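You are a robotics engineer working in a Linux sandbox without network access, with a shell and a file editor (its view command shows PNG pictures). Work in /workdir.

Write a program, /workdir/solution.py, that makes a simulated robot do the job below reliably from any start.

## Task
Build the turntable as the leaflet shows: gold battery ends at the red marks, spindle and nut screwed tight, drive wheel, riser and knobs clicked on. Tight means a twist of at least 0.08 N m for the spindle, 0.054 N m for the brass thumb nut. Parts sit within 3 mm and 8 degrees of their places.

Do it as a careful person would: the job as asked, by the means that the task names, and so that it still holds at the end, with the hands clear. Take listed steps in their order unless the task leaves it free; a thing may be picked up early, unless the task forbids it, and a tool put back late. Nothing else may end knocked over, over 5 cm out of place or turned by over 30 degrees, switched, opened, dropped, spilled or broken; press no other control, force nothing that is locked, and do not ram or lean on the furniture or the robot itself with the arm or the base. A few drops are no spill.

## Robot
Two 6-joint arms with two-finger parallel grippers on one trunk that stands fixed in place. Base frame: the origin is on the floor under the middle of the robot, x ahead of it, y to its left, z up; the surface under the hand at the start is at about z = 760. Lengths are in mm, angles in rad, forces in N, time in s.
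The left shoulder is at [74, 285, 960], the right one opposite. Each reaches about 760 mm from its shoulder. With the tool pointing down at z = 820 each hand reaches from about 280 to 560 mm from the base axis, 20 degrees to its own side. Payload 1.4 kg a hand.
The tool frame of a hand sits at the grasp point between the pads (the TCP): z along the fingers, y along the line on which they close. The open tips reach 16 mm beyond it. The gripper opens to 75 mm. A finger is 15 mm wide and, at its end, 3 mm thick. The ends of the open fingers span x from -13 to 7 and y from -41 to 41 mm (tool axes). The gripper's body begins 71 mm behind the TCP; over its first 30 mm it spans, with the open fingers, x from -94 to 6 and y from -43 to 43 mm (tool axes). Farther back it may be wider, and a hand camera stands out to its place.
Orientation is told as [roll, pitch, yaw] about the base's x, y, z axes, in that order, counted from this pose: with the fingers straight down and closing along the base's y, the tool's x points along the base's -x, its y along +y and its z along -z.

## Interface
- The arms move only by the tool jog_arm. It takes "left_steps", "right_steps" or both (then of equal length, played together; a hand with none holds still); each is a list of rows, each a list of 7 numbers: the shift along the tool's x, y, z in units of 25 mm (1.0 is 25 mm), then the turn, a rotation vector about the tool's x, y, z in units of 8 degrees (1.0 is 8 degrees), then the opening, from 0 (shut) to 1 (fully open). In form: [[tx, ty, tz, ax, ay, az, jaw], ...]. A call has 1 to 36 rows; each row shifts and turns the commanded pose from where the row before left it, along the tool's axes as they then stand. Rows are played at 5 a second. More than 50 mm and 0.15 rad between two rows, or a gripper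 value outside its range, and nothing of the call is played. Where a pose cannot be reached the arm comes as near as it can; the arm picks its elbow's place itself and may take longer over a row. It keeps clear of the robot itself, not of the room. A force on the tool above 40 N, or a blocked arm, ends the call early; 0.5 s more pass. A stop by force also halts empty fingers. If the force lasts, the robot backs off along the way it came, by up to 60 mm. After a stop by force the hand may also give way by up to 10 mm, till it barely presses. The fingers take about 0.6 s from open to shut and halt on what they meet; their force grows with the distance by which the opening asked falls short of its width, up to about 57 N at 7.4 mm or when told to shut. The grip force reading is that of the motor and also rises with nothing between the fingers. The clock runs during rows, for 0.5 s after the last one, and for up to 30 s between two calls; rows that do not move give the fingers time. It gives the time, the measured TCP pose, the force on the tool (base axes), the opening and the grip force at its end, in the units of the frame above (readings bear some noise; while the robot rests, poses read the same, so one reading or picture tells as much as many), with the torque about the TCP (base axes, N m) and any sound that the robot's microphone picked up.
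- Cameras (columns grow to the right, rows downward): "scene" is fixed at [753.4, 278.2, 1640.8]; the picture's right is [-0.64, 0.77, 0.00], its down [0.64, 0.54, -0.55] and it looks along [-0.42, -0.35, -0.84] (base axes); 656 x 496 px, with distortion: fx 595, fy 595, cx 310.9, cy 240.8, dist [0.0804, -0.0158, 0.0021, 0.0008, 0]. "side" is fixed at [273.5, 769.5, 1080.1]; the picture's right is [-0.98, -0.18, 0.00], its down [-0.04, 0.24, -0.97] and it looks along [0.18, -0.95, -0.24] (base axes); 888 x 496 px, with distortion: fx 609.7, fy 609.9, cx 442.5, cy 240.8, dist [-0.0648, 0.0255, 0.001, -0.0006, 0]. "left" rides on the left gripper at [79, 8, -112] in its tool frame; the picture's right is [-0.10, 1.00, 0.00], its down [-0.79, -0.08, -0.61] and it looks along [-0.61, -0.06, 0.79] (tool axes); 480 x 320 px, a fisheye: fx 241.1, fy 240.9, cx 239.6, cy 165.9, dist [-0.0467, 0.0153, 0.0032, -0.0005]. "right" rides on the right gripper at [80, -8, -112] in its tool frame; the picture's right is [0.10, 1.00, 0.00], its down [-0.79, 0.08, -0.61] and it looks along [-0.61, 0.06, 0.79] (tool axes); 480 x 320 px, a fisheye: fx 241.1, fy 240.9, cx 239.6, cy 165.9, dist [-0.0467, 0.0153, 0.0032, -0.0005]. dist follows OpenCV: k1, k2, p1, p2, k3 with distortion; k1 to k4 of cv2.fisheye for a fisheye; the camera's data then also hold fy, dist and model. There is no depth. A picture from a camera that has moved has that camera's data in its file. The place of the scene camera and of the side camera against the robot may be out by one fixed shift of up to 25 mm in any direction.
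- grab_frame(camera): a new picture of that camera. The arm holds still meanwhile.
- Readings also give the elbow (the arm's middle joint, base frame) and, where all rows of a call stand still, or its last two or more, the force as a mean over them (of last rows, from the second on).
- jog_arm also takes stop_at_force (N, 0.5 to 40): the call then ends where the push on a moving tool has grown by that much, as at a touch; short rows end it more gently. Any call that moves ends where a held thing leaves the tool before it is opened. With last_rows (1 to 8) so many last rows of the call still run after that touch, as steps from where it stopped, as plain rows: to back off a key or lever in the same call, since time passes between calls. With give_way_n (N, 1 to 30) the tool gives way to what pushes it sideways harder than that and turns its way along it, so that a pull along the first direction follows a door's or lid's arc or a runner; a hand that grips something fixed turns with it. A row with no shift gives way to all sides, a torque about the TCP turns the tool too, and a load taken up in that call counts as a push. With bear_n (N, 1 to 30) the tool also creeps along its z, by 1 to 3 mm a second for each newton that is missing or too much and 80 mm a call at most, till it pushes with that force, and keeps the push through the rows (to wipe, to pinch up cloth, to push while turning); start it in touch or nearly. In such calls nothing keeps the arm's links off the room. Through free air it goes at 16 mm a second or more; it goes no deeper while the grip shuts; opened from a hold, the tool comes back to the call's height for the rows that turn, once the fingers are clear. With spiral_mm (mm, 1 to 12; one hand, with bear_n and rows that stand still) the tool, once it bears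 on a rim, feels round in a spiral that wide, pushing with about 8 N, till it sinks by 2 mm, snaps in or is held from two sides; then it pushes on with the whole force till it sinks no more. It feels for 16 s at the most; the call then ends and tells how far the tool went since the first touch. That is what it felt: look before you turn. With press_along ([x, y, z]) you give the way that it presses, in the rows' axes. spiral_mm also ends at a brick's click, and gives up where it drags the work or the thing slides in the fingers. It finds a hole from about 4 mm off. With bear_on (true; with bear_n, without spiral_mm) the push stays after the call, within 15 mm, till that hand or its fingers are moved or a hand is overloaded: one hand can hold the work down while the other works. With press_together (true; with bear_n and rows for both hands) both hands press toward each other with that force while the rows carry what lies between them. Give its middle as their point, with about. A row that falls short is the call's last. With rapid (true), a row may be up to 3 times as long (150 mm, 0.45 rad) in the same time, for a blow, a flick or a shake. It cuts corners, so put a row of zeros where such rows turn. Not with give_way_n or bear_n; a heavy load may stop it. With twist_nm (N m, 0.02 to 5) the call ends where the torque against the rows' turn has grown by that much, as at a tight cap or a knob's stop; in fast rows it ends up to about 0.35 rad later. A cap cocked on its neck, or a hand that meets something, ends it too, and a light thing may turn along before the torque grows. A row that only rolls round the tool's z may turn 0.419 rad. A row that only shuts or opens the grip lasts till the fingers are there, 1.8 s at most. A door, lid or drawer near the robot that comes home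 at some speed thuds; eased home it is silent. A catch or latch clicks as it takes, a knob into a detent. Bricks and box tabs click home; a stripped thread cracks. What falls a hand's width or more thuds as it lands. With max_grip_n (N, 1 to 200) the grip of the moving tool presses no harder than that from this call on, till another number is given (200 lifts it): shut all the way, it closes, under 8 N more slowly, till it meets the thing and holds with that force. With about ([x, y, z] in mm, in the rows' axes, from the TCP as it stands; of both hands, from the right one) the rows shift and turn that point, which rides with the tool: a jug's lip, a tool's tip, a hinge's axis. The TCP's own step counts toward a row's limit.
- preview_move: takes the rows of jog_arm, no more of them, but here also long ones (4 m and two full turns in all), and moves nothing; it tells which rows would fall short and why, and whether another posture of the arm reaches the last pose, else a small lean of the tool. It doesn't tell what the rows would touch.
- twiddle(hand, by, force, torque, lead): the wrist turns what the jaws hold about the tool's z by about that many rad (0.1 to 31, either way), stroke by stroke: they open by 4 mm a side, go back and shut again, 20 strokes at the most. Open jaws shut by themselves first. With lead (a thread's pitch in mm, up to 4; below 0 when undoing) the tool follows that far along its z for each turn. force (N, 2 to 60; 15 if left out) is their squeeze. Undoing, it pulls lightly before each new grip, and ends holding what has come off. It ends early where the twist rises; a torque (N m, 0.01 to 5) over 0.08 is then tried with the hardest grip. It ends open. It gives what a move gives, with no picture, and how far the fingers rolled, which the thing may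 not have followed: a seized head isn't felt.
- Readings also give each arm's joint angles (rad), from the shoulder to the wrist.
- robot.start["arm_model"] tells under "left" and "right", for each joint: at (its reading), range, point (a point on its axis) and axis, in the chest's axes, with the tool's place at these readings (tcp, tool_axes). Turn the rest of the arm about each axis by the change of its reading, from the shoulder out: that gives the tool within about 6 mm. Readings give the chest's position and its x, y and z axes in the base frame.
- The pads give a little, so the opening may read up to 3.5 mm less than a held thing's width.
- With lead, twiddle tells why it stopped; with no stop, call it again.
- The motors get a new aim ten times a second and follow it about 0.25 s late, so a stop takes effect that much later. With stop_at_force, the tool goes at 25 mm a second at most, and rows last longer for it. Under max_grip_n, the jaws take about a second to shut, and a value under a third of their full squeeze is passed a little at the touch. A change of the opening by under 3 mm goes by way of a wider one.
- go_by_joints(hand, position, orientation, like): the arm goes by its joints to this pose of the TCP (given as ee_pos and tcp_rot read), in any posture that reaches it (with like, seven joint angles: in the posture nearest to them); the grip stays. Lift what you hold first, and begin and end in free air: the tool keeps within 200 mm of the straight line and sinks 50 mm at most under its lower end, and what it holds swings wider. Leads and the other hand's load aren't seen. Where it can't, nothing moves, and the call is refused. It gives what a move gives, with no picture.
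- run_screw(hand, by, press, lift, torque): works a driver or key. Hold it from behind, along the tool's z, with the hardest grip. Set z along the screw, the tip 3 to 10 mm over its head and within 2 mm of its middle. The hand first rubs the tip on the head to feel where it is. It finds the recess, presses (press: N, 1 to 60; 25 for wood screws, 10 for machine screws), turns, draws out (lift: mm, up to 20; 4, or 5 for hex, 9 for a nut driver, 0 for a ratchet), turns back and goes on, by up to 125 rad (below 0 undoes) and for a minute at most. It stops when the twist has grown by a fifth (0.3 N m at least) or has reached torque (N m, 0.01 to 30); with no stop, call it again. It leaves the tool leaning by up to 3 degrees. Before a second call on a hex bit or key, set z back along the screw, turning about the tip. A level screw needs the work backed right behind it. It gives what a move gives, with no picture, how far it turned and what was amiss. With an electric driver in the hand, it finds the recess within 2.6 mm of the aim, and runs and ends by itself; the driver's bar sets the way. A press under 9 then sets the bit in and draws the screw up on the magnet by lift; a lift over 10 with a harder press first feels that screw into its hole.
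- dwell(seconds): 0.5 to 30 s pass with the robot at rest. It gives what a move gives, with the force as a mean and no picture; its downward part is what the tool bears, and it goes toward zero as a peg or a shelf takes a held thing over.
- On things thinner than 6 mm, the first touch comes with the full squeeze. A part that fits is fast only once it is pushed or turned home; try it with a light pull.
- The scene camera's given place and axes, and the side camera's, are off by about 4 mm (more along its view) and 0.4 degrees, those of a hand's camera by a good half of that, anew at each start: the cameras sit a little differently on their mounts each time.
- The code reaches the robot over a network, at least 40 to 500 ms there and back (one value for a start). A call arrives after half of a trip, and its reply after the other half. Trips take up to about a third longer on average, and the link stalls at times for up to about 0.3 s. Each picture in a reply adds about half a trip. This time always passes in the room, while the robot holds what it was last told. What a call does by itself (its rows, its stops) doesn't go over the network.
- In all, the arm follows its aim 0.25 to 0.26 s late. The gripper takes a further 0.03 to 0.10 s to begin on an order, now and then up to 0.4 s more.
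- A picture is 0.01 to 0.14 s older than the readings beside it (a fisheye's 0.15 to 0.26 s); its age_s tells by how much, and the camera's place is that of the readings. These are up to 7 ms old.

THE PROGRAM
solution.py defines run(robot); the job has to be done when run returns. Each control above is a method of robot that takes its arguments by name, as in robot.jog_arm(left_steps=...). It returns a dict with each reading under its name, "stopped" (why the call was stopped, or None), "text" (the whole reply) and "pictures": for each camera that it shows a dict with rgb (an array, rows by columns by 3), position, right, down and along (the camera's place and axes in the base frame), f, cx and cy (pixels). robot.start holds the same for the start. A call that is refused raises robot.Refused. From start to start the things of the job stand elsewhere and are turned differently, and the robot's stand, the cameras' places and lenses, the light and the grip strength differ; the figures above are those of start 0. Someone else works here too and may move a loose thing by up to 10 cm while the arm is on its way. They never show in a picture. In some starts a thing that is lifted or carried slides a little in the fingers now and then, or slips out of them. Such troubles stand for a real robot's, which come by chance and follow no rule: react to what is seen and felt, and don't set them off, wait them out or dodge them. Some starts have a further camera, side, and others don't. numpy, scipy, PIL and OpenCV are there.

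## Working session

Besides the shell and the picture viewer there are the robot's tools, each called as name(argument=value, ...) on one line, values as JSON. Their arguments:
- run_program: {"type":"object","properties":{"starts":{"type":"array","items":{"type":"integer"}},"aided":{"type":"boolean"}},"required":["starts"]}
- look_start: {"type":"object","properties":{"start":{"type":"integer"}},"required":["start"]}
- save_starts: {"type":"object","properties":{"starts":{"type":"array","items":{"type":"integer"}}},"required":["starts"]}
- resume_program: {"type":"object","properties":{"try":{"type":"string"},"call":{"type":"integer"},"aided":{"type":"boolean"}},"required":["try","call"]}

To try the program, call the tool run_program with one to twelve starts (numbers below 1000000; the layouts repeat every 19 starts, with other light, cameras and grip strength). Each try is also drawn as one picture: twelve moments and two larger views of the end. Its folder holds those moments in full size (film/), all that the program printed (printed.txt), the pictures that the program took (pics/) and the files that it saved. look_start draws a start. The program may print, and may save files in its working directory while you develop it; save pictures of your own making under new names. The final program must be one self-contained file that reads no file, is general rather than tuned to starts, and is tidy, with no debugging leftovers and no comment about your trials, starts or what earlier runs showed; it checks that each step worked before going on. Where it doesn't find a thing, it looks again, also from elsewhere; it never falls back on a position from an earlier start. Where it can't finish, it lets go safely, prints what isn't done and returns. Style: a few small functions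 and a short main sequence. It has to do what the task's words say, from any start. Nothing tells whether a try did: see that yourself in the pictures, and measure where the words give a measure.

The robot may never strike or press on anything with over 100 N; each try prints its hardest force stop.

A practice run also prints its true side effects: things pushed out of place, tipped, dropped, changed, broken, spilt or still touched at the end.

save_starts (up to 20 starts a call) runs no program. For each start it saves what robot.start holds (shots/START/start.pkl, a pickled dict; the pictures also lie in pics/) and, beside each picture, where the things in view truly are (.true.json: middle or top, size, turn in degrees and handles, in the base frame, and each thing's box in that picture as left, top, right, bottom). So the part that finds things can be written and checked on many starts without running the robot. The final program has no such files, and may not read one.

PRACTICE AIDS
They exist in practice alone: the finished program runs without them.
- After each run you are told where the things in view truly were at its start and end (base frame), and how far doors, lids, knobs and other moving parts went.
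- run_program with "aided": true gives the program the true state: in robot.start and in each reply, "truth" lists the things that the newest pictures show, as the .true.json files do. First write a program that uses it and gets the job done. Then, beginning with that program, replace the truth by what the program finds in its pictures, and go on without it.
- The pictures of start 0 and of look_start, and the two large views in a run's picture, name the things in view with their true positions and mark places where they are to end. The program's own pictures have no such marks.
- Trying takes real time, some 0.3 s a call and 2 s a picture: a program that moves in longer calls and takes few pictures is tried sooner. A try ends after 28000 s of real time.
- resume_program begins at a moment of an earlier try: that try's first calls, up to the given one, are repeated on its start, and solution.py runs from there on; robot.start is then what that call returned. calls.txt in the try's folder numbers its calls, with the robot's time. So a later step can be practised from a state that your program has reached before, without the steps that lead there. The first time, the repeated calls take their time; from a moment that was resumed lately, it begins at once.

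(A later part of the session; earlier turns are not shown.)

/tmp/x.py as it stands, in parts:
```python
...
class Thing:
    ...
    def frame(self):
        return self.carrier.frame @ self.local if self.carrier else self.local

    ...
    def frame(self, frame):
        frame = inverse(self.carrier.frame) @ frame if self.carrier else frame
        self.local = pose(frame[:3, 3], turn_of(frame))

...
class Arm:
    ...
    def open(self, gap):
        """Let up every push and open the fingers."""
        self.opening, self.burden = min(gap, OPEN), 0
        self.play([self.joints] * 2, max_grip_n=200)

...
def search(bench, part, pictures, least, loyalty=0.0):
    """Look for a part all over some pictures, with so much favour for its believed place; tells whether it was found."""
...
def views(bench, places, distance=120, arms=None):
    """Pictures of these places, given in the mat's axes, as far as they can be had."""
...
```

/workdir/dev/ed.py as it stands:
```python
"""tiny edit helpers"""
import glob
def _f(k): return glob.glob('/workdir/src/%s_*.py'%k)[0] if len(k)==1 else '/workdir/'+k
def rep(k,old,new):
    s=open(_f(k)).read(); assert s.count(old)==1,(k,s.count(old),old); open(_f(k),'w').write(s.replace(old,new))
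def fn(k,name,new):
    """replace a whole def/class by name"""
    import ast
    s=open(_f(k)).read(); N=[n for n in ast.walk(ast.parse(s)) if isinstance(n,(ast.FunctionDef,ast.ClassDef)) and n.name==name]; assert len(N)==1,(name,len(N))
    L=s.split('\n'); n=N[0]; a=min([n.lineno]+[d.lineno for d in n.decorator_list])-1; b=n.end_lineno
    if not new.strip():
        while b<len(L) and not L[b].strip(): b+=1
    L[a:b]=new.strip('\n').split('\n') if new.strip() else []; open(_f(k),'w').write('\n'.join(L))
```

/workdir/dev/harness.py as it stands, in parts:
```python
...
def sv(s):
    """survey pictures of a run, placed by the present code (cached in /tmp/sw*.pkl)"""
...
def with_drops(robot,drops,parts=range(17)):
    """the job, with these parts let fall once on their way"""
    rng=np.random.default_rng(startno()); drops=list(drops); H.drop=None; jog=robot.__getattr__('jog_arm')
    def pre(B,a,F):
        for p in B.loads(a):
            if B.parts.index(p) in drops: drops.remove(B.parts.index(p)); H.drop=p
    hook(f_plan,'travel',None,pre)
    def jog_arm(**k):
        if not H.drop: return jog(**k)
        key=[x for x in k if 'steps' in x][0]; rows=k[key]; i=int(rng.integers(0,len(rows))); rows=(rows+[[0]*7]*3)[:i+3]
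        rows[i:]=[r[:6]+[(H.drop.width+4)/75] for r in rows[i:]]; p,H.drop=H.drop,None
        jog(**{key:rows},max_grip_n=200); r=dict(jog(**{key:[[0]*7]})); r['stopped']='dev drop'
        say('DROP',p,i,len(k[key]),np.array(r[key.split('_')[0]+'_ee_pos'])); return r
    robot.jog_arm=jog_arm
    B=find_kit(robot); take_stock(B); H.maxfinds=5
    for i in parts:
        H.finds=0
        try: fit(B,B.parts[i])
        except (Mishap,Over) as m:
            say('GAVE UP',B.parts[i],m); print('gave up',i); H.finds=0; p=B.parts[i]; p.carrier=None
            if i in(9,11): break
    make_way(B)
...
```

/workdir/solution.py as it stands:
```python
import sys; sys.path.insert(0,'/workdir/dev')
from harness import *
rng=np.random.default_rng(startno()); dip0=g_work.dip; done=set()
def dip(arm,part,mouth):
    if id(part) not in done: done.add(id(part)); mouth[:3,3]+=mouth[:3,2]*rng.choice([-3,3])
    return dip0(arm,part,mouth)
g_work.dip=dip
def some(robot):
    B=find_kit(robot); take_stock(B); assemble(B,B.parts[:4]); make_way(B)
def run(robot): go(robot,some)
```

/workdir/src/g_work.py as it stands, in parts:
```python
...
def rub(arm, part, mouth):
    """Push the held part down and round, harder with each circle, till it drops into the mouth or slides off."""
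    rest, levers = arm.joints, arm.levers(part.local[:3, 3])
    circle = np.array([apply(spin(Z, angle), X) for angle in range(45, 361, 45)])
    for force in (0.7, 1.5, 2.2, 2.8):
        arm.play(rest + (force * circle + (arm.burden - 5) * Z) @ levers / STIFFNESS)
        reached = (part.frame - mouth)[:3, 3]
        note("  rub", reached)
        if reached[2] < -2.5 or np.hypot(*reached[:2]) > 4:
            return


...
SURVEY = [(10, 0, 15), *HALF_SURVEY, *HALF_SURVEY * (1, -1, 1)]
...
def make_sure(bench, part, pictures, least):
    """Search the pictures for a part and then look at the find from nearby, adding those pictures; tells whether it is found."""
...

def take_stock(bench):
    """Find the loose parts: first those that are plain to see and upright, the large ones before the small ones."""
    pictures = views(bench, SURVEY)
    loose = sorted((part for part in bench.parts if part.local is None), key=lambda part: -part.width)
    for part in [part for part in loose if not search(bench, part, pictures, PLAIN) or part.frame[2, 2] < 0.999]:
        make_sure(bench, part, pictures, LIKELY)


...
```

```bash
cd /workdir/dev; python - <<'E'
from ed import *
rep('g','''    """Push the held part down and round, harder with each circle, till it drops into the mouth or slides off."""''','''    """Push the held part down and round, harder with each circle, till it drops into the mouth or slides off.

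    A part that lies gets only the lightest circle, as it would turn between the pads."""''')
rep('g','''    for force in (0.7, 1.5, 2.2, 2.8):''','''    for force in (0.7, 1.5, 2.2, 2.8) if part.site[2, 2] > 0.5 else (0.7,):''')
E
python build.py; cd ..; sed -n 1,445p solution.py
```

```text
unused eye in outline
1700 lines, longest 147
"""Builds the turntable kit with two arms.

The mat, the base and the parts are modelled as simple solids, whose edges are fitted to the hand cameras'
pictures. That finds the things and corrects the arms' readings. Each part is then taken to its site in the
leaflet's order, pushed or screwed home and checked; after a mishap it is looked for and fitted anew.
Lengths are in mm, forces in N and poses are 4x4 matrices.
"""
import contextlib
import copy
import functools
import itertools

import cv2
import numpy as np
from scipy.linalg import block_diag
from scipy.sparse.csgraph import dijkstra
from scipy.spatial import ConvexHull
from scipy.spatial.transform import Rotation

X, Y, Z = np.eye(3)


# ---------------------------------------------------------------- poses

def pose(place=(0, 0, 0), turn=(0, 0, 0)):
    """A 4x4 pose from a place and either a rotation vector or a rotation matrix."""
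    result = np.eye(4)
    result[:3, :3] = turn if np.ndim(turn) == 2 else cv2.Rodrigues(np.array(turn, float))[0]
    result[:3, 3] = place
    return result


def poses(places, turns):
    """Many poses from places and rotation vectors."""
    result = np.tile(np.eye(4), (len(turns), 1, 1))
    result[:, :3, :3], result[:, :3, 3] = Rotation.from_rotvec(turns).as_matrix(), places
    return result


def spin(axis, degrees):
    return pose(turn=np.asarray(axis) * np.radians(degrees))


def raised(frame, height):
    return pose(height * Z) @ frame


def inverse(frame):
    return pose(-frame[:3, 3] @ frame[:3, :3], frame[:3, :3].T)


def apply(frame, points):
    return np.asarray(points, float) @ frame[:3, :3].T + frame[:3, 3]


def turn_of(frame):
    return Rotation.from_matrix(frame[:3, :3]).as_rotvec()


def nudged(frame, twist):
    """The frame shifted by twist[:3] and turned about its own origin by twist[3:]."""
    return pose(frame[:3, 3] + twist[:3], pose(turn=twist[3:])[:3, :3] @ frame[:3, :3])


def twist_between(start, end):
    return np.r_[end[:3, 3] - start[:3, 3], turn_of(end[:3, :3] @ start[:3, :3].T)]


def shifts_within(x, y, z, step):
    """Pure shifts on a grid that reaches so far to either side."""
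    places = np.stack(np.meshgrid(*(np.arange(-(far // step), far // step + 1) * step for far in (x, y, z))), -1)
    return poses(places.reshape(-1, 3), np.zeros((places.size // 3, 3)))


def unit(vectors):
    return vectors / (np.linalg.norm(vectors, axis=-1, keepdims=True) + 1e-12)


# ---------------------------------------------------------------- solids

class Block:
    """The convex hull of some corners."""

    def __init__(self, corners, colour):
        self.corners, self.colour = np.array(corners, float), colour
        hull = ConvexHull(self.corners)
        self.planes = np.unique(hull.equations.round(7), axis=0)
        self.centre = self.corners.mean(0)
        self.radius = np.linalg.norm(self.corners - self.centre, axis=1).max()
        points, tangents = [], []
        creases = {tuple(sorted(set(hull.simplices[i]) & set(hull.simplices[j])))
                   for i, others in enumerate(hull.neighbors) for j in others
                   if hull.equations[i, :3] @ hull.equations[j, :3] < 0.9999}
        for a, b in self.corners[sorted(creases)]:
            count = int(np.linalg.norm(b - a) + 1.37)
            points.append(a + np.outer(np.arange(count) + 0.5, b - a) / count)
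            tangents.append(np.tile(unit(b - a), (count, 1)))
        self.points, self.tangents = np.vstack(points), np.vstack(tangents)

    def outline(self, eye):
        return self.points, self.tangents

    def hit(self, eye, rays):
        """How far each ray runs from the eye to the solid; infinite where it misses."""
        slope = rays @ self.planes[:, :3].T + 1e-12
        reach = -(self.planes[:, :3] @ eye + self.planes[:, 3]) / slope
        enter = np.where(slope < 0, reach, 0).max(1)
        leave = np.where(slope > 0, reach, np.inf).min(1)
        return np.where(enter < leave, enter, np.inf)

    def distance(self, points):
        return (points @ self.planes[:, :3].T + self.planes[:, 3]).max(1)


class Tube:
    """A cylinder along z through the point (x, y), with an optional bore."""

    def __init__(self, outer, bottom, top, colour, bore=0.0, x=0.0, y=0.0):
        self.outer, self.bore, self.colour = outer, bore, colour
        self.half = (top - bottom) / 2
        self.centre = np.array([x, y, (top + bottom) / 2])
        self.radius = np.hypot(outer, self.half)
        points, tangents = [], []
        for radius in filter(None, (outer, bore)):
            angles = np.linspace(0, 2 * np.pi, int(6 * radius + 8.37), endpoint=False)
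            ring = np.c_[np.cos(angles), np.sin(angles), 0 * angles]
            points += [self.centre + radius * ring + side * self.half * Z for side in (1, -1)]
            tangents += [np.cross(Z, ring)] * 2
        self.points, self.tangents = np.vstack(points), np.vstack(tangents)

    def outline(self, eye):
        away = eye - self.centre
        spread = np.arccos(min(1.0, self.outer / np.hypot(*away[:2])))
        count = int(2 * self.half + 1.37)
        heights = np.outer((2 * np.arange(count) + 1) / count - 1, self.half * Z)
        flanks = [self.centre + heights + self.outer * np.array([np.cos(angle), np.sin(angle), 0])
                  for angle in np.arctan2(away[1], away[0]) + np.array([spread, -spread])]
        return np.vstack([self.points, *flanks]), np.vstack([self.tangents, np.tile(Z, (2 * count, 1))])

    def hit(self, eye, rays):
        eye = eye - self.centre
        flat = rays[:, 0] ** 2 + rays[:, 1] ** 2 + 1e-12
        nearest = -(rays[:, :2] @ eye[:2]) / flat

        def chord(radius):
            return np.sqrt(np.maximum(nearest ** 2 - (eye[:2] @ eye[:2] - radius ** 2) / flat, 0))

        caps = (np.array([[self.half], [-self.half]]) - eye[2]) / (rays[:, 2] + 1e-12)
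        wall, hole = chord(self.outer), chord(self.bore)
        enter = np.maximum(caps.min(0), nearest - wall)
        enter = np.where(abs(enter - nearest) < hole, nearest + hole, enter)
        return np.where((0 < enter) & (enter < np.minimum(caps.max(0), nearest + wall)), enter, np.inf)

    def distance(self, points):
        points = points - self.centre
        out = np.hypot(points[:, 0], points[:, 1])
        wall = np.maximum(out - self.outer, self.bore - out) if self.bore else out - self.outer
        return np.maximum(wall, abs(points[:, 2]) - self.half)


def box(xs, ys, zs, colour, frame=np.eye(4)):
    return Block(apply(frame, [(x, y, z) for x in xs for y in ys for z in zs]), colour)


def span(middle, width):
    return middle - width / 2, middle + width / 2


class Thing:
    """Solids that move as one, on their own or riding on a carrier."""

    def __init__(self, name, solids, frame=np.eye(4)):
        self.name, self.solids, self.carrier, self.local = name, solids, None, frame
        self.centres = np.array([solid.centre for solid in solids])
        self.radii = np.array([solid.radius for solid in solids])

    @property
    def frame(self):
        return self.carrier.frame @ self.local if self.carrier else self.local

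    @frame.setter
    def frame(self, frame):
        frame = inverse(self.carrier.frame) @ frame if self.carrier else frame
        self.local = pose(frame[:3, 3], turn_of(frame))

    def ride_on(self, carrier):
        frame, self.carrier = self.frame, carrier
        self.frame = frame


def clearance(thing, frame, others, enough):
    """About how near a thing at that frame comes to the others, up to `enough`."""
    for other in others:
        relative = inverse(other.frame) @ frame
        apart = np.linalg.norm(apply(relative, thing.centres)[:, None] - other.centres, axis=2)
        for solid, near in zip(thing.solids, apart - thing.radii[:, None] - other.radii < enough):
            if near.any():
                points, back = apply(relative, solid.points[::3]), inverse(relative)
                for index in np.flatnonzero(near & (solid.distance(apply(back, other.centres)) < other.radii + enough)):
                    facing = other.solids[index]
                    enough = min(enough, facing.distance(points).min(), solid.distance(apply(back, facing.points[::4])).min())
    return enough


def trace(things, eye, rays):
    """Depth and colour of what each ray meets first; rays that meet nothing get the table's colour."""
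    depth, colour = np.full(len(rays), np.inf), np.tile(WOOD, (len(rays), 1))
    for thing in things:
        own_eye, own_rays = apply(inverse(thing.frame), eye), rays @ thing.frame[:3, :3]
        towards = thing.centres - own_eye
        margins = (towards ** 2).sum(1) - thing.radii ** 2
        passing = towards @ own_rays.T > np.where(margins > 0, abs(margins) ** 0.5, -np.inf)[:, None]
        for index in np.flatnonzero(passing.any(1)):
            near, solid = np.flatnonzero(passing[index]), thing.solids[index]
            reach = solid.hit(own_eye, own_rays[near])
            first = reach < depth[near]
            depth[near[first]], colour[near[first]] = reach[first], solid.colour
    return depth, colour


# Red, green, blue and how far the brightness depends on what the surface mirrors.
WOOD, GREEN = (97, 87, 71, 0.), (77, 100, 84, 0.)
WHITE, CHALK, BLACK, SLATE = (155, 154, 150, 0.), (156, 155, 151, 0.), (37, 38, 38, 0.), (63, 65, 68, 0.)
RED, ORANGE, YELLOW = (140, 52, 50, 0.), (155, 84, 37, .5), (196, 166, 45, 0.)
BLUE, PINE, GILT = (55, 86, 140, 0.), (28, 69, 40, 0.), (75, 80, 35, 0.)
BRASS, STEEL, POLISH = (140, 110, 37, .5), (135, 135, 135, 1.), (100, 100, 100, .8)
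GREY, LEAD, BRONZE = (96, 97, 101, .7), (72, 73, 74, .7), (66, 48, 14, .7)


# ---------------------------------------------------------------- pictures

EDGE_BIAS = 0.4


def tint(colours):
    """Colours on a scale where hue counts for much and brightness for little."""
    colours = np.asarray(colours, np.float32)[..., :3] + 12
    brightness = colours.mean(-1, keepdims=True)
    return colours / brightness + 0.06 * np.log(brightness)


class Picture:
    """A camera picture with its lens; `frame` is where the camera is believed to have been."""

    def __init__(self, data):
        self.focal = np.array([data["f"], data.get("fy", data["f"])])
        self.middle = np.array([data["cx"], data["cy"]])
        self.fisheye = data.get("model") == "fisheye"
        self.bend = np.array(data.get("dist", np.zeros(5)), float)
        axes = Rotation.from_matrix(np.transpose([data["right"], data["down"], data["along"]]))
        self.frame = self.told = pose(data["position"], axes.as_matrix())
        rgb = self.raw = np.asarray(data["rgb"], np.float32)
        self.rgb = 120 * rgb / (cv2.GaussianBlur(rgb.mean(2), (0, 0), 12)[..., None] + 20)
        self.green = (rgb[..., 1] > 1.15 * rgb[..., 0]) & (rgb[..., 1] > 1.05 * rgb[..., 2]) & (rgb[..., 1] > 50)
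        self.tints = tint(rgb * GREEN[:3] / np.median(rgb[self.green], axis=0) if self.green.sum() > 2000 else rgb)
        self.smooth = cv2.GaussianBlur(self.rgb, (0, 0), 0.6)
        self.blind, self.odd, self.blurred = np.zeros(rgb.shape[:2], np.uint8), None, {}

    def pixels(self, points):
        x, y, z = np.moveaxis(apply(inverse(self.frame), points), -1, 0)
        k = self.bend
        if self.fisheye:
            out = np.hypot(x, y) + 1e-9
            angle = np.arctan2(out, z)
            scale = angle * np.polyval([*k[::-1], 1], angle ** 2) / out
            return np.stack([x * scale, y * scale], -1) * self.focal + self.middle
        x, y = x / np.maximum(z, 1), y / np.maximum(z, 1)
        out = np.minimum(x * x + y * y, 1.5)
        scale = np.polyval([k[4], k[1], k[0], 1], out) + 2 * (k[2] * y + k[3] * x)
        return np.stack([x * scale + k[3] * out, y * scale + k[2] * out], -1) * self.focal + self.middle

    def shows(self, pixels):
        height, width = self.blind.shape
        column = np.clip(np.rint(pixels[..., 0]), 0, width - 1).astype(int)
        row = np.clip(np.rint(pixels[..., 1]), 0, height - 1).astype(int)
        inside = (column > 2) & (column < width - 3) & (row > 2) & (row < height - 3)
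        if self.fisheye:
            inside &= np.hypot(column - width / 2, row - height / 2) < 0.49 * width
        return inside & (self.blind[row, column] == 0)

    def sample(self, pixels, image=None, method=cv2.INTER_CUBIC):
        """Colours at a two-dimensional array of pixel positions."""
        return cv2.remap(self.smooth if image is None else image, pixels.astype(np.float32), None,
                         method, borderMode=cv2.BORDER_REPLICATE)

    def trace(self, things, points):
        """Depth and colour of what the camera should see of the things in the directions of these points."""
        return trace(things, self.frame[:3, 3], unit(points - self.frame[:3, 3]))

    def slopes(self, blur):
        if blur not in self.blurred:
            image = cv2.GaussianBlur(self.rgb, (0, 0), blur)
            self.blurred[blur] = cv2.Sobel(image, -1, 1, 0) / 8, cv2.Sobel(image, -1, 0, 1) / 8
        return self.blurred[blur]

    def mark_oddities(self, things):
        """Note in `odd` how foreign each pixel of a hand camera is to the known things; below 0 where it bears them out."""
        pixels, angles = np.stack(np.indices(self.blind.shape)[::-1], -1), np.linspace(0, 1.5, 200)
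        flat = (pixels - self.middle) / self.focal
        angle = np.interp(np.linalg.norm(flat, axis=2, keepdims=True), angles * np.polyval([*self.bend[::-1], 1], angles ** 2), angles)
        rays = np.dstack([unit(flat) * np.sin(angle), np.cos(angle)]) @ self.frame[:3, :3].T
        shown, known = self.shows(pixels) & (rays[..., 2] < -0.6), np.zeros((*self.blind.shape, 4))
        known[shown] = trace(things, self.frame[:3, 3], rays[shown])[1]
        seen, usual = cv2.GaussianBlur(self.tints, (0, 0), 0.7), tint(known)
        grounds = np.array([(known == colour).all(2) for colour in (WHITE, GREEN, WOOD, SLATE)])
        for ground in filter(np.any, grounds):
            usual[ground] += np.median((seen - usual)[ground], axis=0).clip(-0.03, 0.03)
        low, high = (bound(usual, cv2.getStructuringElement(cv2.MORPH_ELLIPSE, (7, 7))) for bound in (cv2.erode, cv2.dilate))
        even = (low == high).all(2)
        leeway = np.select([*grounds & even, (known == BLACK).all(2)], (0.07, 0.07, 0.16, 0.07, 0.11), 0.2)
        roughness = np.linalg.norm(np.dstack(self.slopes(0.8)), axis=2) / 16 * (grounds & even).any(0)
        odds = np.hypot(np.linalg.norm(seen - seen.clip(low, high), axis=2) / leeway, roughness) ** 4
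        self.odd = cv2.GaussianBlur(np.float32(shown * rays[..., 2] ** 2 * (odds / (odds + 1) - 0.3 * even)), (0, 0), 1)

    def odd_at(self, points):
        return self.sample(self.pixels(points), self.odd, cv2.INTER_LINEAR)

    def cover(self, thing):
        """Leave out what this thing hides."""
        for solid in thing.solids:
            corners = self.pixels(apply(thing.frame, solid.points[::2]))
            cv2.fillConvexPoly(self.blind, cv2.convexHull(np.rint(corners).astype(np.int32)), 1)
        self.blind = cv2.dilate(self.blind, np.ones((7, 7), np.uint8))


class Edges:
    """Points on those edges of `things` that a picture should show, with the step in colour across each."""

    def __init__(self, picture, things, others=(), spacing=2.0):
        self.picture, self.things = picture, list(things)
        eye, everything = picture.frame[:3, 3], [*things, *others]
        outlines = [(number, *solid.outline(apply(inverse(thing.frame), eye)))
                    for number, thing in enumerate(things) for solid in thing.solids]
        self.owner = np.concatenate([np.full(len(points), number) for number, points, _ in outlines])
        self.local = np.vstack([np.stack([points, points + 0.1 * along], 1) for _, points, along in outlines])
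        points, pixels, _ = self.lay()
        tangents = unit(self.local[:, 1] - self.local[:, 0])
        stretch = np.cumsum(np.linalg.norm(tangents - np.roll(tangents, 1, 0), axis=1)
                            + (np.linalg.norm(self.local - np.roll(self.local, 1, 0), axis=(1, 2)) > 3)).astype(int)
        rays = unit(points[:, 0] - eye)
        across = np.cross(rays, unit(points[:, 1] - points[:, 0]))
        keep = np.flatnonzero(picture.shows(pixels) & (np.linalg.norm(across, axis=1) > 0.2))
        keep = keep[trace(everything, eye, rays[keep])[0] > np.linalg.norm(points[keep, 0] - eye, axis=1) - 0.3]
        sides = rays[keep] + np.multiply.outer([-1.2, -0.1, 0.1, 1.2], unit(across[keep])) / picture.focal[0]
        colours = trace(everything, eye, unit(sides).reshape(-1, 3))[1].reshape(4, len(keep), 4)
        steps = np.linalg.norm(np.diff(colours, axis=0), axis=2)
        clean = np.flatnonzero((steps[1] > 15) & (np.maximum(steps[0], steps[2]) < 0.5 * steps[1]))
        clean = clean[np.unique(np.rint(pixels[keep[clean]] / spacing) @ (1, 4096), return_index=True)[1]]
        self.owner, self.local = self.owner[keep[clean]], self.local[keep[clean]]
        self.stretches = 1.0 * (np.unique(stretch[keep[clean]])[:, None] == stretch[keep[clean]])
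        self.expect_steps(*colours[1:3, clean])

    def expect_steps(self, before, after):
        """Note the steps between these colours. Where their hues differ only the hue counts, as shade does not change it."""
        hue_step = unit(after[:, :3]) - unit(before[:, :3])
        self.shine = np.maximum(before, after)[:, 3:]
        on_ground = np.any([(side == ground).all(1, keepdims=True) for side in (before, after) for ground in (GREEN, WOOD)], 0)
        self.by_hue = on_ground & (self.shine > 0.6) | (np.linalg.norm(hue_step, axis=1, keepdims=True) > 0.16)
        self.step = unit(np.where(self.by_hue, hue_step, (after - before)[:, :3]))

    def lay(self):
        """The edge points in the room (each with a neighbour along its edge), their pixels and pixel normals."""
        frames = np.array([thing.frame for thing in self.things])[self.owner]
        points = self.local @ frames[:, :3, :3].transpose(0, 2, 1) + frames[:, None, :3, 3]
        pixels = self.picture.pixels(points)
        return points, pixels[:, 0], unit((pixels[:, 1] - pixels[:, 0])[:, ::-1] * (-1, 1))

    def likeness(self, slopes):
        """How well colour slopes (points by samples by colours) agree with the expected steps."""
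        size = np.linalg.norm(slopes, axis=-1)
        agreed = np.maximum(np.einsum("ijk,ik->ij", slopes, self.step), 0)
        return np.where(self.by_hue, agreed + (2 * size) ** 0.5 * self.shine ** 4, np.maximum(agreed ** 2 / (size + 1e-6), size * self.shine ** 2))

    def measure(self, pixels, normals, reach):
        """Offset along the normal to the best edge within reach, and that edge's strength."""
        offsets = np.arange(-reach - 1, reach + 1.01, 0.5)
        line = pixels[:, None] + offsets[:, None] * normals[:, None]
        aside = normals[:, None, ::-1] * (-0.6, 0.6)
        profile = (self.picture.sample(line + aside) + self.picture.sample(line - aside)) / 2
        score = self.likeness(profile[:, 2:] - profile[:, :-2])
        left, middle, right = score[:, :-2], score[:, 1:-1], score[:, 2:]
        offsets = offsets[2:-2]
        peaks = middle * ((middle >= left) & (middle > right))
        best = np.arange(len(pixels)), np.argmax(peaks * np.exp(-(offsets / reach) ** 2), axis=1)
        finer = 0.25 * (left[best] - right[best]) / (left[best] - 2 * middle[best] + right[best] - 1e-6)
        return offsets[best[1]] + np.clip(finer, -0.5, 0.5), peaks[best]

    def align(self, doubts, reaches=(5, 3, 2), priors=None):
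        """Move the camera and the things in `doubts` (body: covariance of its pose) till the edges fit.

        Gives the covariances that remain, and notes in `found` which edge points the picture bears out."""
        self.found = np.zeros(len(self.owner), bool)
        if len(self.owner) < 8:
            return doubts
        spread, priors = block_diag(*doubts.values()), priors or [body.frame for body in doubts]
        moved = np.concatenate([twist_between(prior, body.frame) for prior, body in zip(priors, doubts)])
        for reach in reaches:
            points, pixels, normals = self.lay()
            offsets, strength = self.measure(pixels, normals, reach)
            shift = ((self.picture.pixels(points[:, :1] + np.eye(3) / 100) - pixels[:, None]) * normals[:, None]).sum(2)
            slopes = 100 * np.hstack([np.c_[shift, np.cross(points[:, 0] - body.frame[:3, 3], shift)]
                                      * self.carried_by(body)[:, None] for body in doubts])
            offsets = offsets + slopes @ moved
            for scale in (reach, reach / 2, reach / 4, reach / 4):
                weights = 4 * strength ** 2 / (strength ** 2 + 60) / (1 + ((offsets - slopes @ moved) / scale) ** 2) ** 2
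                pulls = slopes.T * weights
                pulls -= pulls @ self.stretches.T / (self.stretches @ weights + EDGE_BIAS ** -2) @ self.stretches * weights
                remaining = np.linalg.solve(np.eye(len(moved)) + spread @ pulls @ slopes, spread)
                moved = remaining @ pulls @ offsets
            for body, prior, twist in zip(doubts, priors, moved.reshape(-1, 6)):
                body.frame = nudged(prior, twist)
        self.found = (abs(offsets - slopes @ moved) < 0.9) & (strength > 3)
        return {body: remaining[6 * i:6 * i + 6, 6 * i:6 * i + 6] for i, body in enumerate(doubts)}

    def carried_by(self, body):
        if body is self.picture:
            return np.full(len(self.owner), -1)
        return np.array([body in (thing, thing.carrier) for thing in self.things])[self.owner]

    def scores(self, motions, blur):
        """How well the edges match the blurred picture, from 0 to 1, after each of these motions."""
        if len(self.owner) < 8:
            return np.zeros(len(motions))
        if len(motions) > 1500:
            return np.concatenate([self.scores(half, blur) for half in np.array_split(motions, 2)])
        points, _, normals = self.lay()
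        pixels = self.picture.pixels((motions[:, :3, :3] @ points[:, 0].T).transpose(2, 0, 1) + motions[:, :3, 3])
        slopes = sum(self.picture.sample(pixels, image, cv2.INTER_LINEAR) * normal[:, None, None].astype(np.float32)
                     for image, normal in zip(self.picture.slopes(blur), normals.T))
        strength = self.likeness(slopes) * self.picture.shows(pixels)
        return (strength / (strength + 8 / blur)).sum(0) / (len(strength) + 10)

    def share(self, thing=None, credit=0):
        """The part of a thing's edge points, or of all, that the last alignment found, with so many more counted as found."""
        found = self.found if thing is None else self.found[self.carried_by(thing)]
        return (found.sum() + credit) / max(len(found) + credit, 12)


def doubt(shift, degrees):
    """A pose covariance from the likely shifts and turns, each one number or one for each axis."""
    return np.diag(np.r_[np.ones(3) * shift, np.ones(3) * np.radians(degrees)] ** 2)


# ---------------------------------------------------------------- the kit
```

```bash
cd /workdir; python -c "
import ast;ast.parse(open('solution.py').read())
import solution; print('ok')"; grep -n "note(" solution.py; cp solution.py dev/single_032.py; rm -rf /tmp/src_ctx11; cp -r src /tmp/src_ctx11; rm -rf __pycache__
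```

```text
ok
688:        self.note(robot.start)
693:    def note(self, reply, aim=None):
773:            self.note(self.robot.go_by_joints(hand=self.side, position=frame[:3, 3].tolist(),
792:            self.note(reply, None if trouble else aims[-1])
```

run_program(starts=[396,385,387,382,383,384,386,392,393,394,397,380])

```text
start 396: the simulator could not run this start; take another

start 385: the simulator could not run this start; take another

start 387: the simulator could not run this start; take another

start 382: the simulator could not run this start; take another

start 383: the simulator could not run this start; take another

start 384: the simulator could not run this start; take another

start 386: the simulator could not run this start; take another

start 392: the simulator could not run this start; take another

start 393: the simulator could not run this start; take another

start 394: the simulator could not run this start; take another

start 397: the simulator could not run this start; take another

start 380: the simulator could not run this start; take another
```

```bash
cd /workdir; ls -d runs/03[1-9]*; ls -la runs/032* 2>/dev/null | head -30; df -h /workdir /tmp; du -sh runs; free -m; ps aux --sort=-%mem | head -5
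```

```text
runs/031_start119
runs/031_start134
runs/031_start144
runs/031_start151
runs/032_start380
runs/032_start382
runs/032_start383
runs/032_start384
runs/032_start385
runs/032_start386
runs/032_start387
runs/032_start392
runs/032_start393
runs/032_start394
runs/032_start396
runs/032_start397
runs/032_start380:
total 104
drwxr-xr-x   4 agent agent  4096 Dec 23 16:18 .
drwxr-xr-x 114 agent agent  4096 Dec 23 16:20 ..
drwxr-xr-x   2 agent agent  4096 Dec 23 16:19 .link
drwxr-xr-x   2 agent agent  4096 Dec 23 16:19 pics
-rw-r--r--   1 agent agent     0 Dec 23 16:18 printed.txt
-rw-r--r--   1 agent agent 89689 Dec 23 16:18 solution.py

runs/032_start382:
total 104
drwxr-xr-x   4 agent agent  4096 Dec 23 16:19 .
drwxr-xr-x 114 agent agent  4096 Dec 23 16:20 ..
drwxr-xr-x   2 agent agent  4096 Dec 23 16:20 .link
drwxr-xr-x   2 agent agent  4096 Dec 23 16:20 pics
-rw-r--r--   1 agent agent     0 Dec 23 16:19 printed.txt
-rw-r--r--   1 agent agent 89689 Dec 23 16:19 solution.py

runs/032_start383:
total 104
drwxr-xr-x   4 agent agent  4096 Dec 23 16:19 .
drwxr-xr-x 114 agent agent  4096 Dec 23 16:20 ..
drwxr-xr-x   2 agent agent  4096 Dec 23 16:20 .link
drwxr-xr-x   2 agent agent  4096 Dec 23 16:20 pics
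-rw-r--r--   1 agent agent     0 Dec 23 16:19 printed.txt
-rw-r--r--   1 agent agent 89689 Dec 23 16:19 solution.py

runs/032_start384:
total 104
drwxr-xr-x   4 agent agent  4096 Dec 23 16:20 .
Filesystem      Size  Used Avail Use% Mounted on
/dev/vda        252G  8.3G   73G  11% /
/dev/vda        252G  8.3G   73G  11% /
6.0G	runs
               total        used        free      shared  buff/cache   available
Mem:            3984         354        3666          13         176        3630
Swap:              0           0           0
USER       PID %CPU %MEM    VSZ   RSS TTY      STAT START   TIME COMMAND
root         1  0.4  0.3  67828 14920 ?        S<Ll 01:40   4:12 /process_api --firecracker-init --addr 0.0.0.0:2024 --max-ws-buffer-size 32768 --block-local-connections --log-vsock-port 5002 --control-vsock-port 5001 --listen-vsock-port 2024 --tcp-readiness-only --auth-required
agent    13731  0.0  0.1   7112  4232 ?        R    16:34   0:00 ps aux --sort=-%mem
agent    13732  0.0  0.0   7696  3336 ?        S    16:34   0:00 head -5
```

```bash
cd /workdir; for d in runs/032_*; do echo "$d pics $(ls $d/pics | wc -l) printed $(wc -c < $d/printed.txt) first $(stat -c %y $d/solution.py | cut -c12-19) last $(stat -c %y $d/pics | cut -c12-19) $(ls $d/pics | tail -1)"; done; ls runs/026_start100 runs/031_start151; ls runs/032_start396/pics | head -30
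```

```text
runs/032_start380 pics 42 printed 0 first 16:18:55 last 16:19:47 041_right.png
runs/032_start382 pics 42 printed 0 first 16:19:42 last 16:20:42 041_right.png
runs/032_start383 pics 42 printed 0 first 16:19:41 last 16:20:55 043_right.png
runs/032_start384 pics 42 printed 0 first 16:20:23 last 16:21:32 042_right.png
runs/032_start385 pics 42 printed 0 first 16:20:27 last 16:21:59 046_right.png
runs/032_start386 pics 42 printed 0 first 16:19:42 last 16:20:53 043_right.png
runs/032_start387 pics 42 printed 0 first 16:20:24 last 16:21:36 043_right.png
runs/032_start392 pics 42 printed 0 first 16:19:37 last 16:20:51 043_right.png
runs/032_start393 pics 42 printed 0 first 16:18:55 last 16:19:53 043_right.png
runs/032_start394 pics 42 printed 0 first 16:18:57 last 16:19:55 044_right.png
runs/032_start396 pics 42 printed 0 first 16:20:28 last 16:21:45 043_right.png
runs/032_start397 pics 42 printed 0 first 16:18:56 last 16:19:47 043_right.png
runs/026_start100:
calls.txt
film
film.png
pics
printed.txt
solution.py

runs/031_start151:
calls.txt
film
film.png
log.pkl
notes.txt
pics
printed.txt
solution.py
states.pkl
000_left.json
000_left.png
000_right.json
000_right.png
000_scene.json
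000_scene.png
000_side.json
000_side.png
003_scene.json
003_scene.png
004_right.json
004_right.png
005_left.json
005_left.png
006_side.json
006_side.png
009_right.json
009_right.png
013_left.json
013_left.png
016_left.json
016_left.png
018_left.json
018_left.png
021_left.json
021_left.png
023_left.json
023_left.png
026_left.json
026_left.png
```

```bash
cd /workdir; for d in runs/029_start133 runs/029_start151 runs/030_start130 runs/031_start144; do grep SEARCH $d/notes.txt | awk '{printf "%s %s %s; ", $1,$3,$NF}'; echo; done; for d in runs/029_* runs/030_* runs/031_*; do python - $d <<'E'
import sys,os,glob,numpy as np
f=sorted(glob.glob(sys.argv[1]+'/pics/*.png'),key=lambda x:int(os.path.basename(x).split('_')[0])); t=np.diff([os.path.getmtime(x) for x in f]); i=np.argsort(-t)[:3]
print(sys.argv[1],[(os.path.basename(f[k])[:3],int(t[k])) for k in i])
E
done; env | grep -i thread; python -c "import threadpoolctl" ; python -c "import cv2;print(cv2.getNumThreads())"
```

```text
#34 riser 16.2; #34 platter 4.1; #34 wheel 5.2; #34 motor 26.2; #34 nut 5.8; #34 spindle 26.1; #34 knob 3.6; #34 knob 5.0; #34 motor 13.8; #38 motor 4.4; #38 spindle 12.3; #42 spindle 4.6; #429 spindle 13.3; #434 spindle 6.8; 
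#34 riser 16.9; #34 platter 4.1; #34 wheel 5.6; #34 motor 9.9; #34 nut 5.0; #34 spindle 27.6; #34 knob 4.9; #34 knob 5.3; #34 spindle 11.5; #38 spindle 6.8; #38 knob 6.3; #42 knob 2.7; 
#34 riser 27.0; #34 platter 3.5; #34 wheel 6.0; #34 motor 31.7; #34 nut 4.1; #34 spindle 31.8; #34 knob 6.6; #34 knob 10.7; #34 riser 9.1; #39 riser 9.4; #39 motor 17.4; #44 motor 14.3; #44 spindle 21.5; #48 spindle 10.4; #48 knob 10.5; #52 knob 1.9; 
#34 riser 7.5; #34 platter 2.6; #34 wheel 3.4; #34 motor 18.8; #34 nut 2.6; #34 spindle 19.8; #34 knob 2.3; #34 knob 2.9; #34 motor 9.5; #38 motor 3.3; #38 spindle 8.0; #42 spindle 4.2; 
runs/029_start133 [('000', 0), ('000', 0), ('000', 0)]
runs/029_start134 [('000', 0), ('000', 0), ('000', 0)]
runs/029_start141 [('000', 0), ('000', 0), ('000', 0)]
runs/029_start142 [('000', 0), ('000', 0), ('000', 0)]
runs/029_start143 [('000', 0), ('000', 0), ('000', 0)]
runs/029_start144 [('000', 0), ('000', 0), ('000', 0)]
runs/029_start148 [('000', 0), ('000', 0), ('000', 0)]
runs/029_start151 [('000', 0), ('000', 0), ('000', 0)]
runs/030_start119 [('000', 0), ('000', 0), ('000', 0)]
runs/030_start130 [('000', 0), ('000', 0), ('000', 0)]
runs/030_start134 [('000', 0), ('000', 0), ('000', 0)]
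runs/030_start151 [('000', 0), ('000', 0), ('000', 0)]
runs/031_start119 [('000', 0), ('000', 0), ('000', 0)]
runs/031_start134 [('000', 0), ('000', 0), ('000', 0)]
runs/031_start144 [('000', 0), ('000', 0), ('000', 0)]
runs/031_start151 [('000', 0), ('000', 0), ('000', 0)]
2Traceback (most recent call last):
  File "<string>", line 1, in <module>
    import threadpoolctl
ModuleNotFoundError: No module named 'threadpoolctl'
```

```bash
cd /workdir; for p in motor spindle riser; do echo -n "$p: "; for d in runs/028_start1?? runs/029_* runs/030_* runs/031_*; do grep -m1 "SEARCH $p" $d/notes.txt | awk '{printf "%s%s ", $5, ($5=="NONE"?$6:"")}'; done; echo; done
cd dev; cat > t98.py <<'E'
"""time of the survey search, threads as given by the environment"""
import numpy,scipy.linalg,sys,time
from dc import *
if sys.argv[2]=='d': cv2.setNumThreads(2)
B,P,T=sv(sys.argv[1]); t=time.time(); c=time.process_time()
for i in(11,16,8,7): search(B,B.parts[i],P,PLAIN)
print(sys.argv[2],'real %.0f cpu %.0f'%(time.time()-t,time.process_time()-c))
E
python t98.py 1 d; for i in 1 3 5 8; do python t98.py $i d & done; wait; for i in 1 3 5 8; do OPENBLAS_NUM_THREADS=1 python t98.py $i s & done; wait
```

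```text
motor: 1.41 1.46 1.48 1.33 NONE1.26 NONE1.30 NONE1.35 NONE1.35 NONE1.35 NONE1.31 1.45 1.52 1.42 NONE1.29 NONE1.33 1.54 1.43 NONE1.32 NONE1.29 1.53 
spindle: 1.11 1.11 1.00 0.89 NONE1.05 NONE1.15 NONE1.21 NONE1.22 NONE1.10 NONE1.01 NONE1.06 NONE1.20 NONE1.13 NONE0.66 NONE1.19 NONE1.20 NONE1.12 NONE1.18 NONE1.01 NONE1.18 
riser: 1.60 1.56 1.60 1.38 1.65 1.62 1.60 1.67 1.69 1.67 1.45 1.61 1.55 NONE1.25 1.64 1.63 1.56 1.61 1.66 1.61 
d real 30 cpu 40
d real 76 cpu 38
d real 85 cpu 43
d real 86 cpu 45
d real 91 cpu 49
s real 65 cpu 32
s real 76 cpu 39
s real 78 cpu 42
s real 80 cpu 43
```

```bash
cd /workdir/dev; python - <<'E'
from ed import *
fn('g','take_stock','''def take_stock(robot, bench):
    """Find the loose parts: first those that are plain to see and upright, the large ones before the small ones.

    The searches take long, so a short rest after each keeps the link to the robot from lying idle."""
    pictures, doubtful = views(bench, SURVEY), []
    for part in sorted((part for part in bench.parts if part.local is None), key=lambda part: -part.width):
        if not search(bench, part, pictures, PLAIN) or part.frame[2, 2] < 0.999:
            doubtful.append(part)
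        robot.dwell(seconds=0.5)
    for part in doubtful:
        make_sure(bench, part, pictures, LIKELY)
''')
rep('g','        take_stock(bench)','        take_stock(robot, bench)')
E
sed -i 's/take_stock(B)/take_stock(robot,B)/' harness.py; python build.py; cd ..; cp solution.py dev/single_033.py; rm -rf /tmp/src_ctx11; cp -r src /tmp/src_ctx11
```

```text
unused eye in outline
1705 lines, longest 147
```

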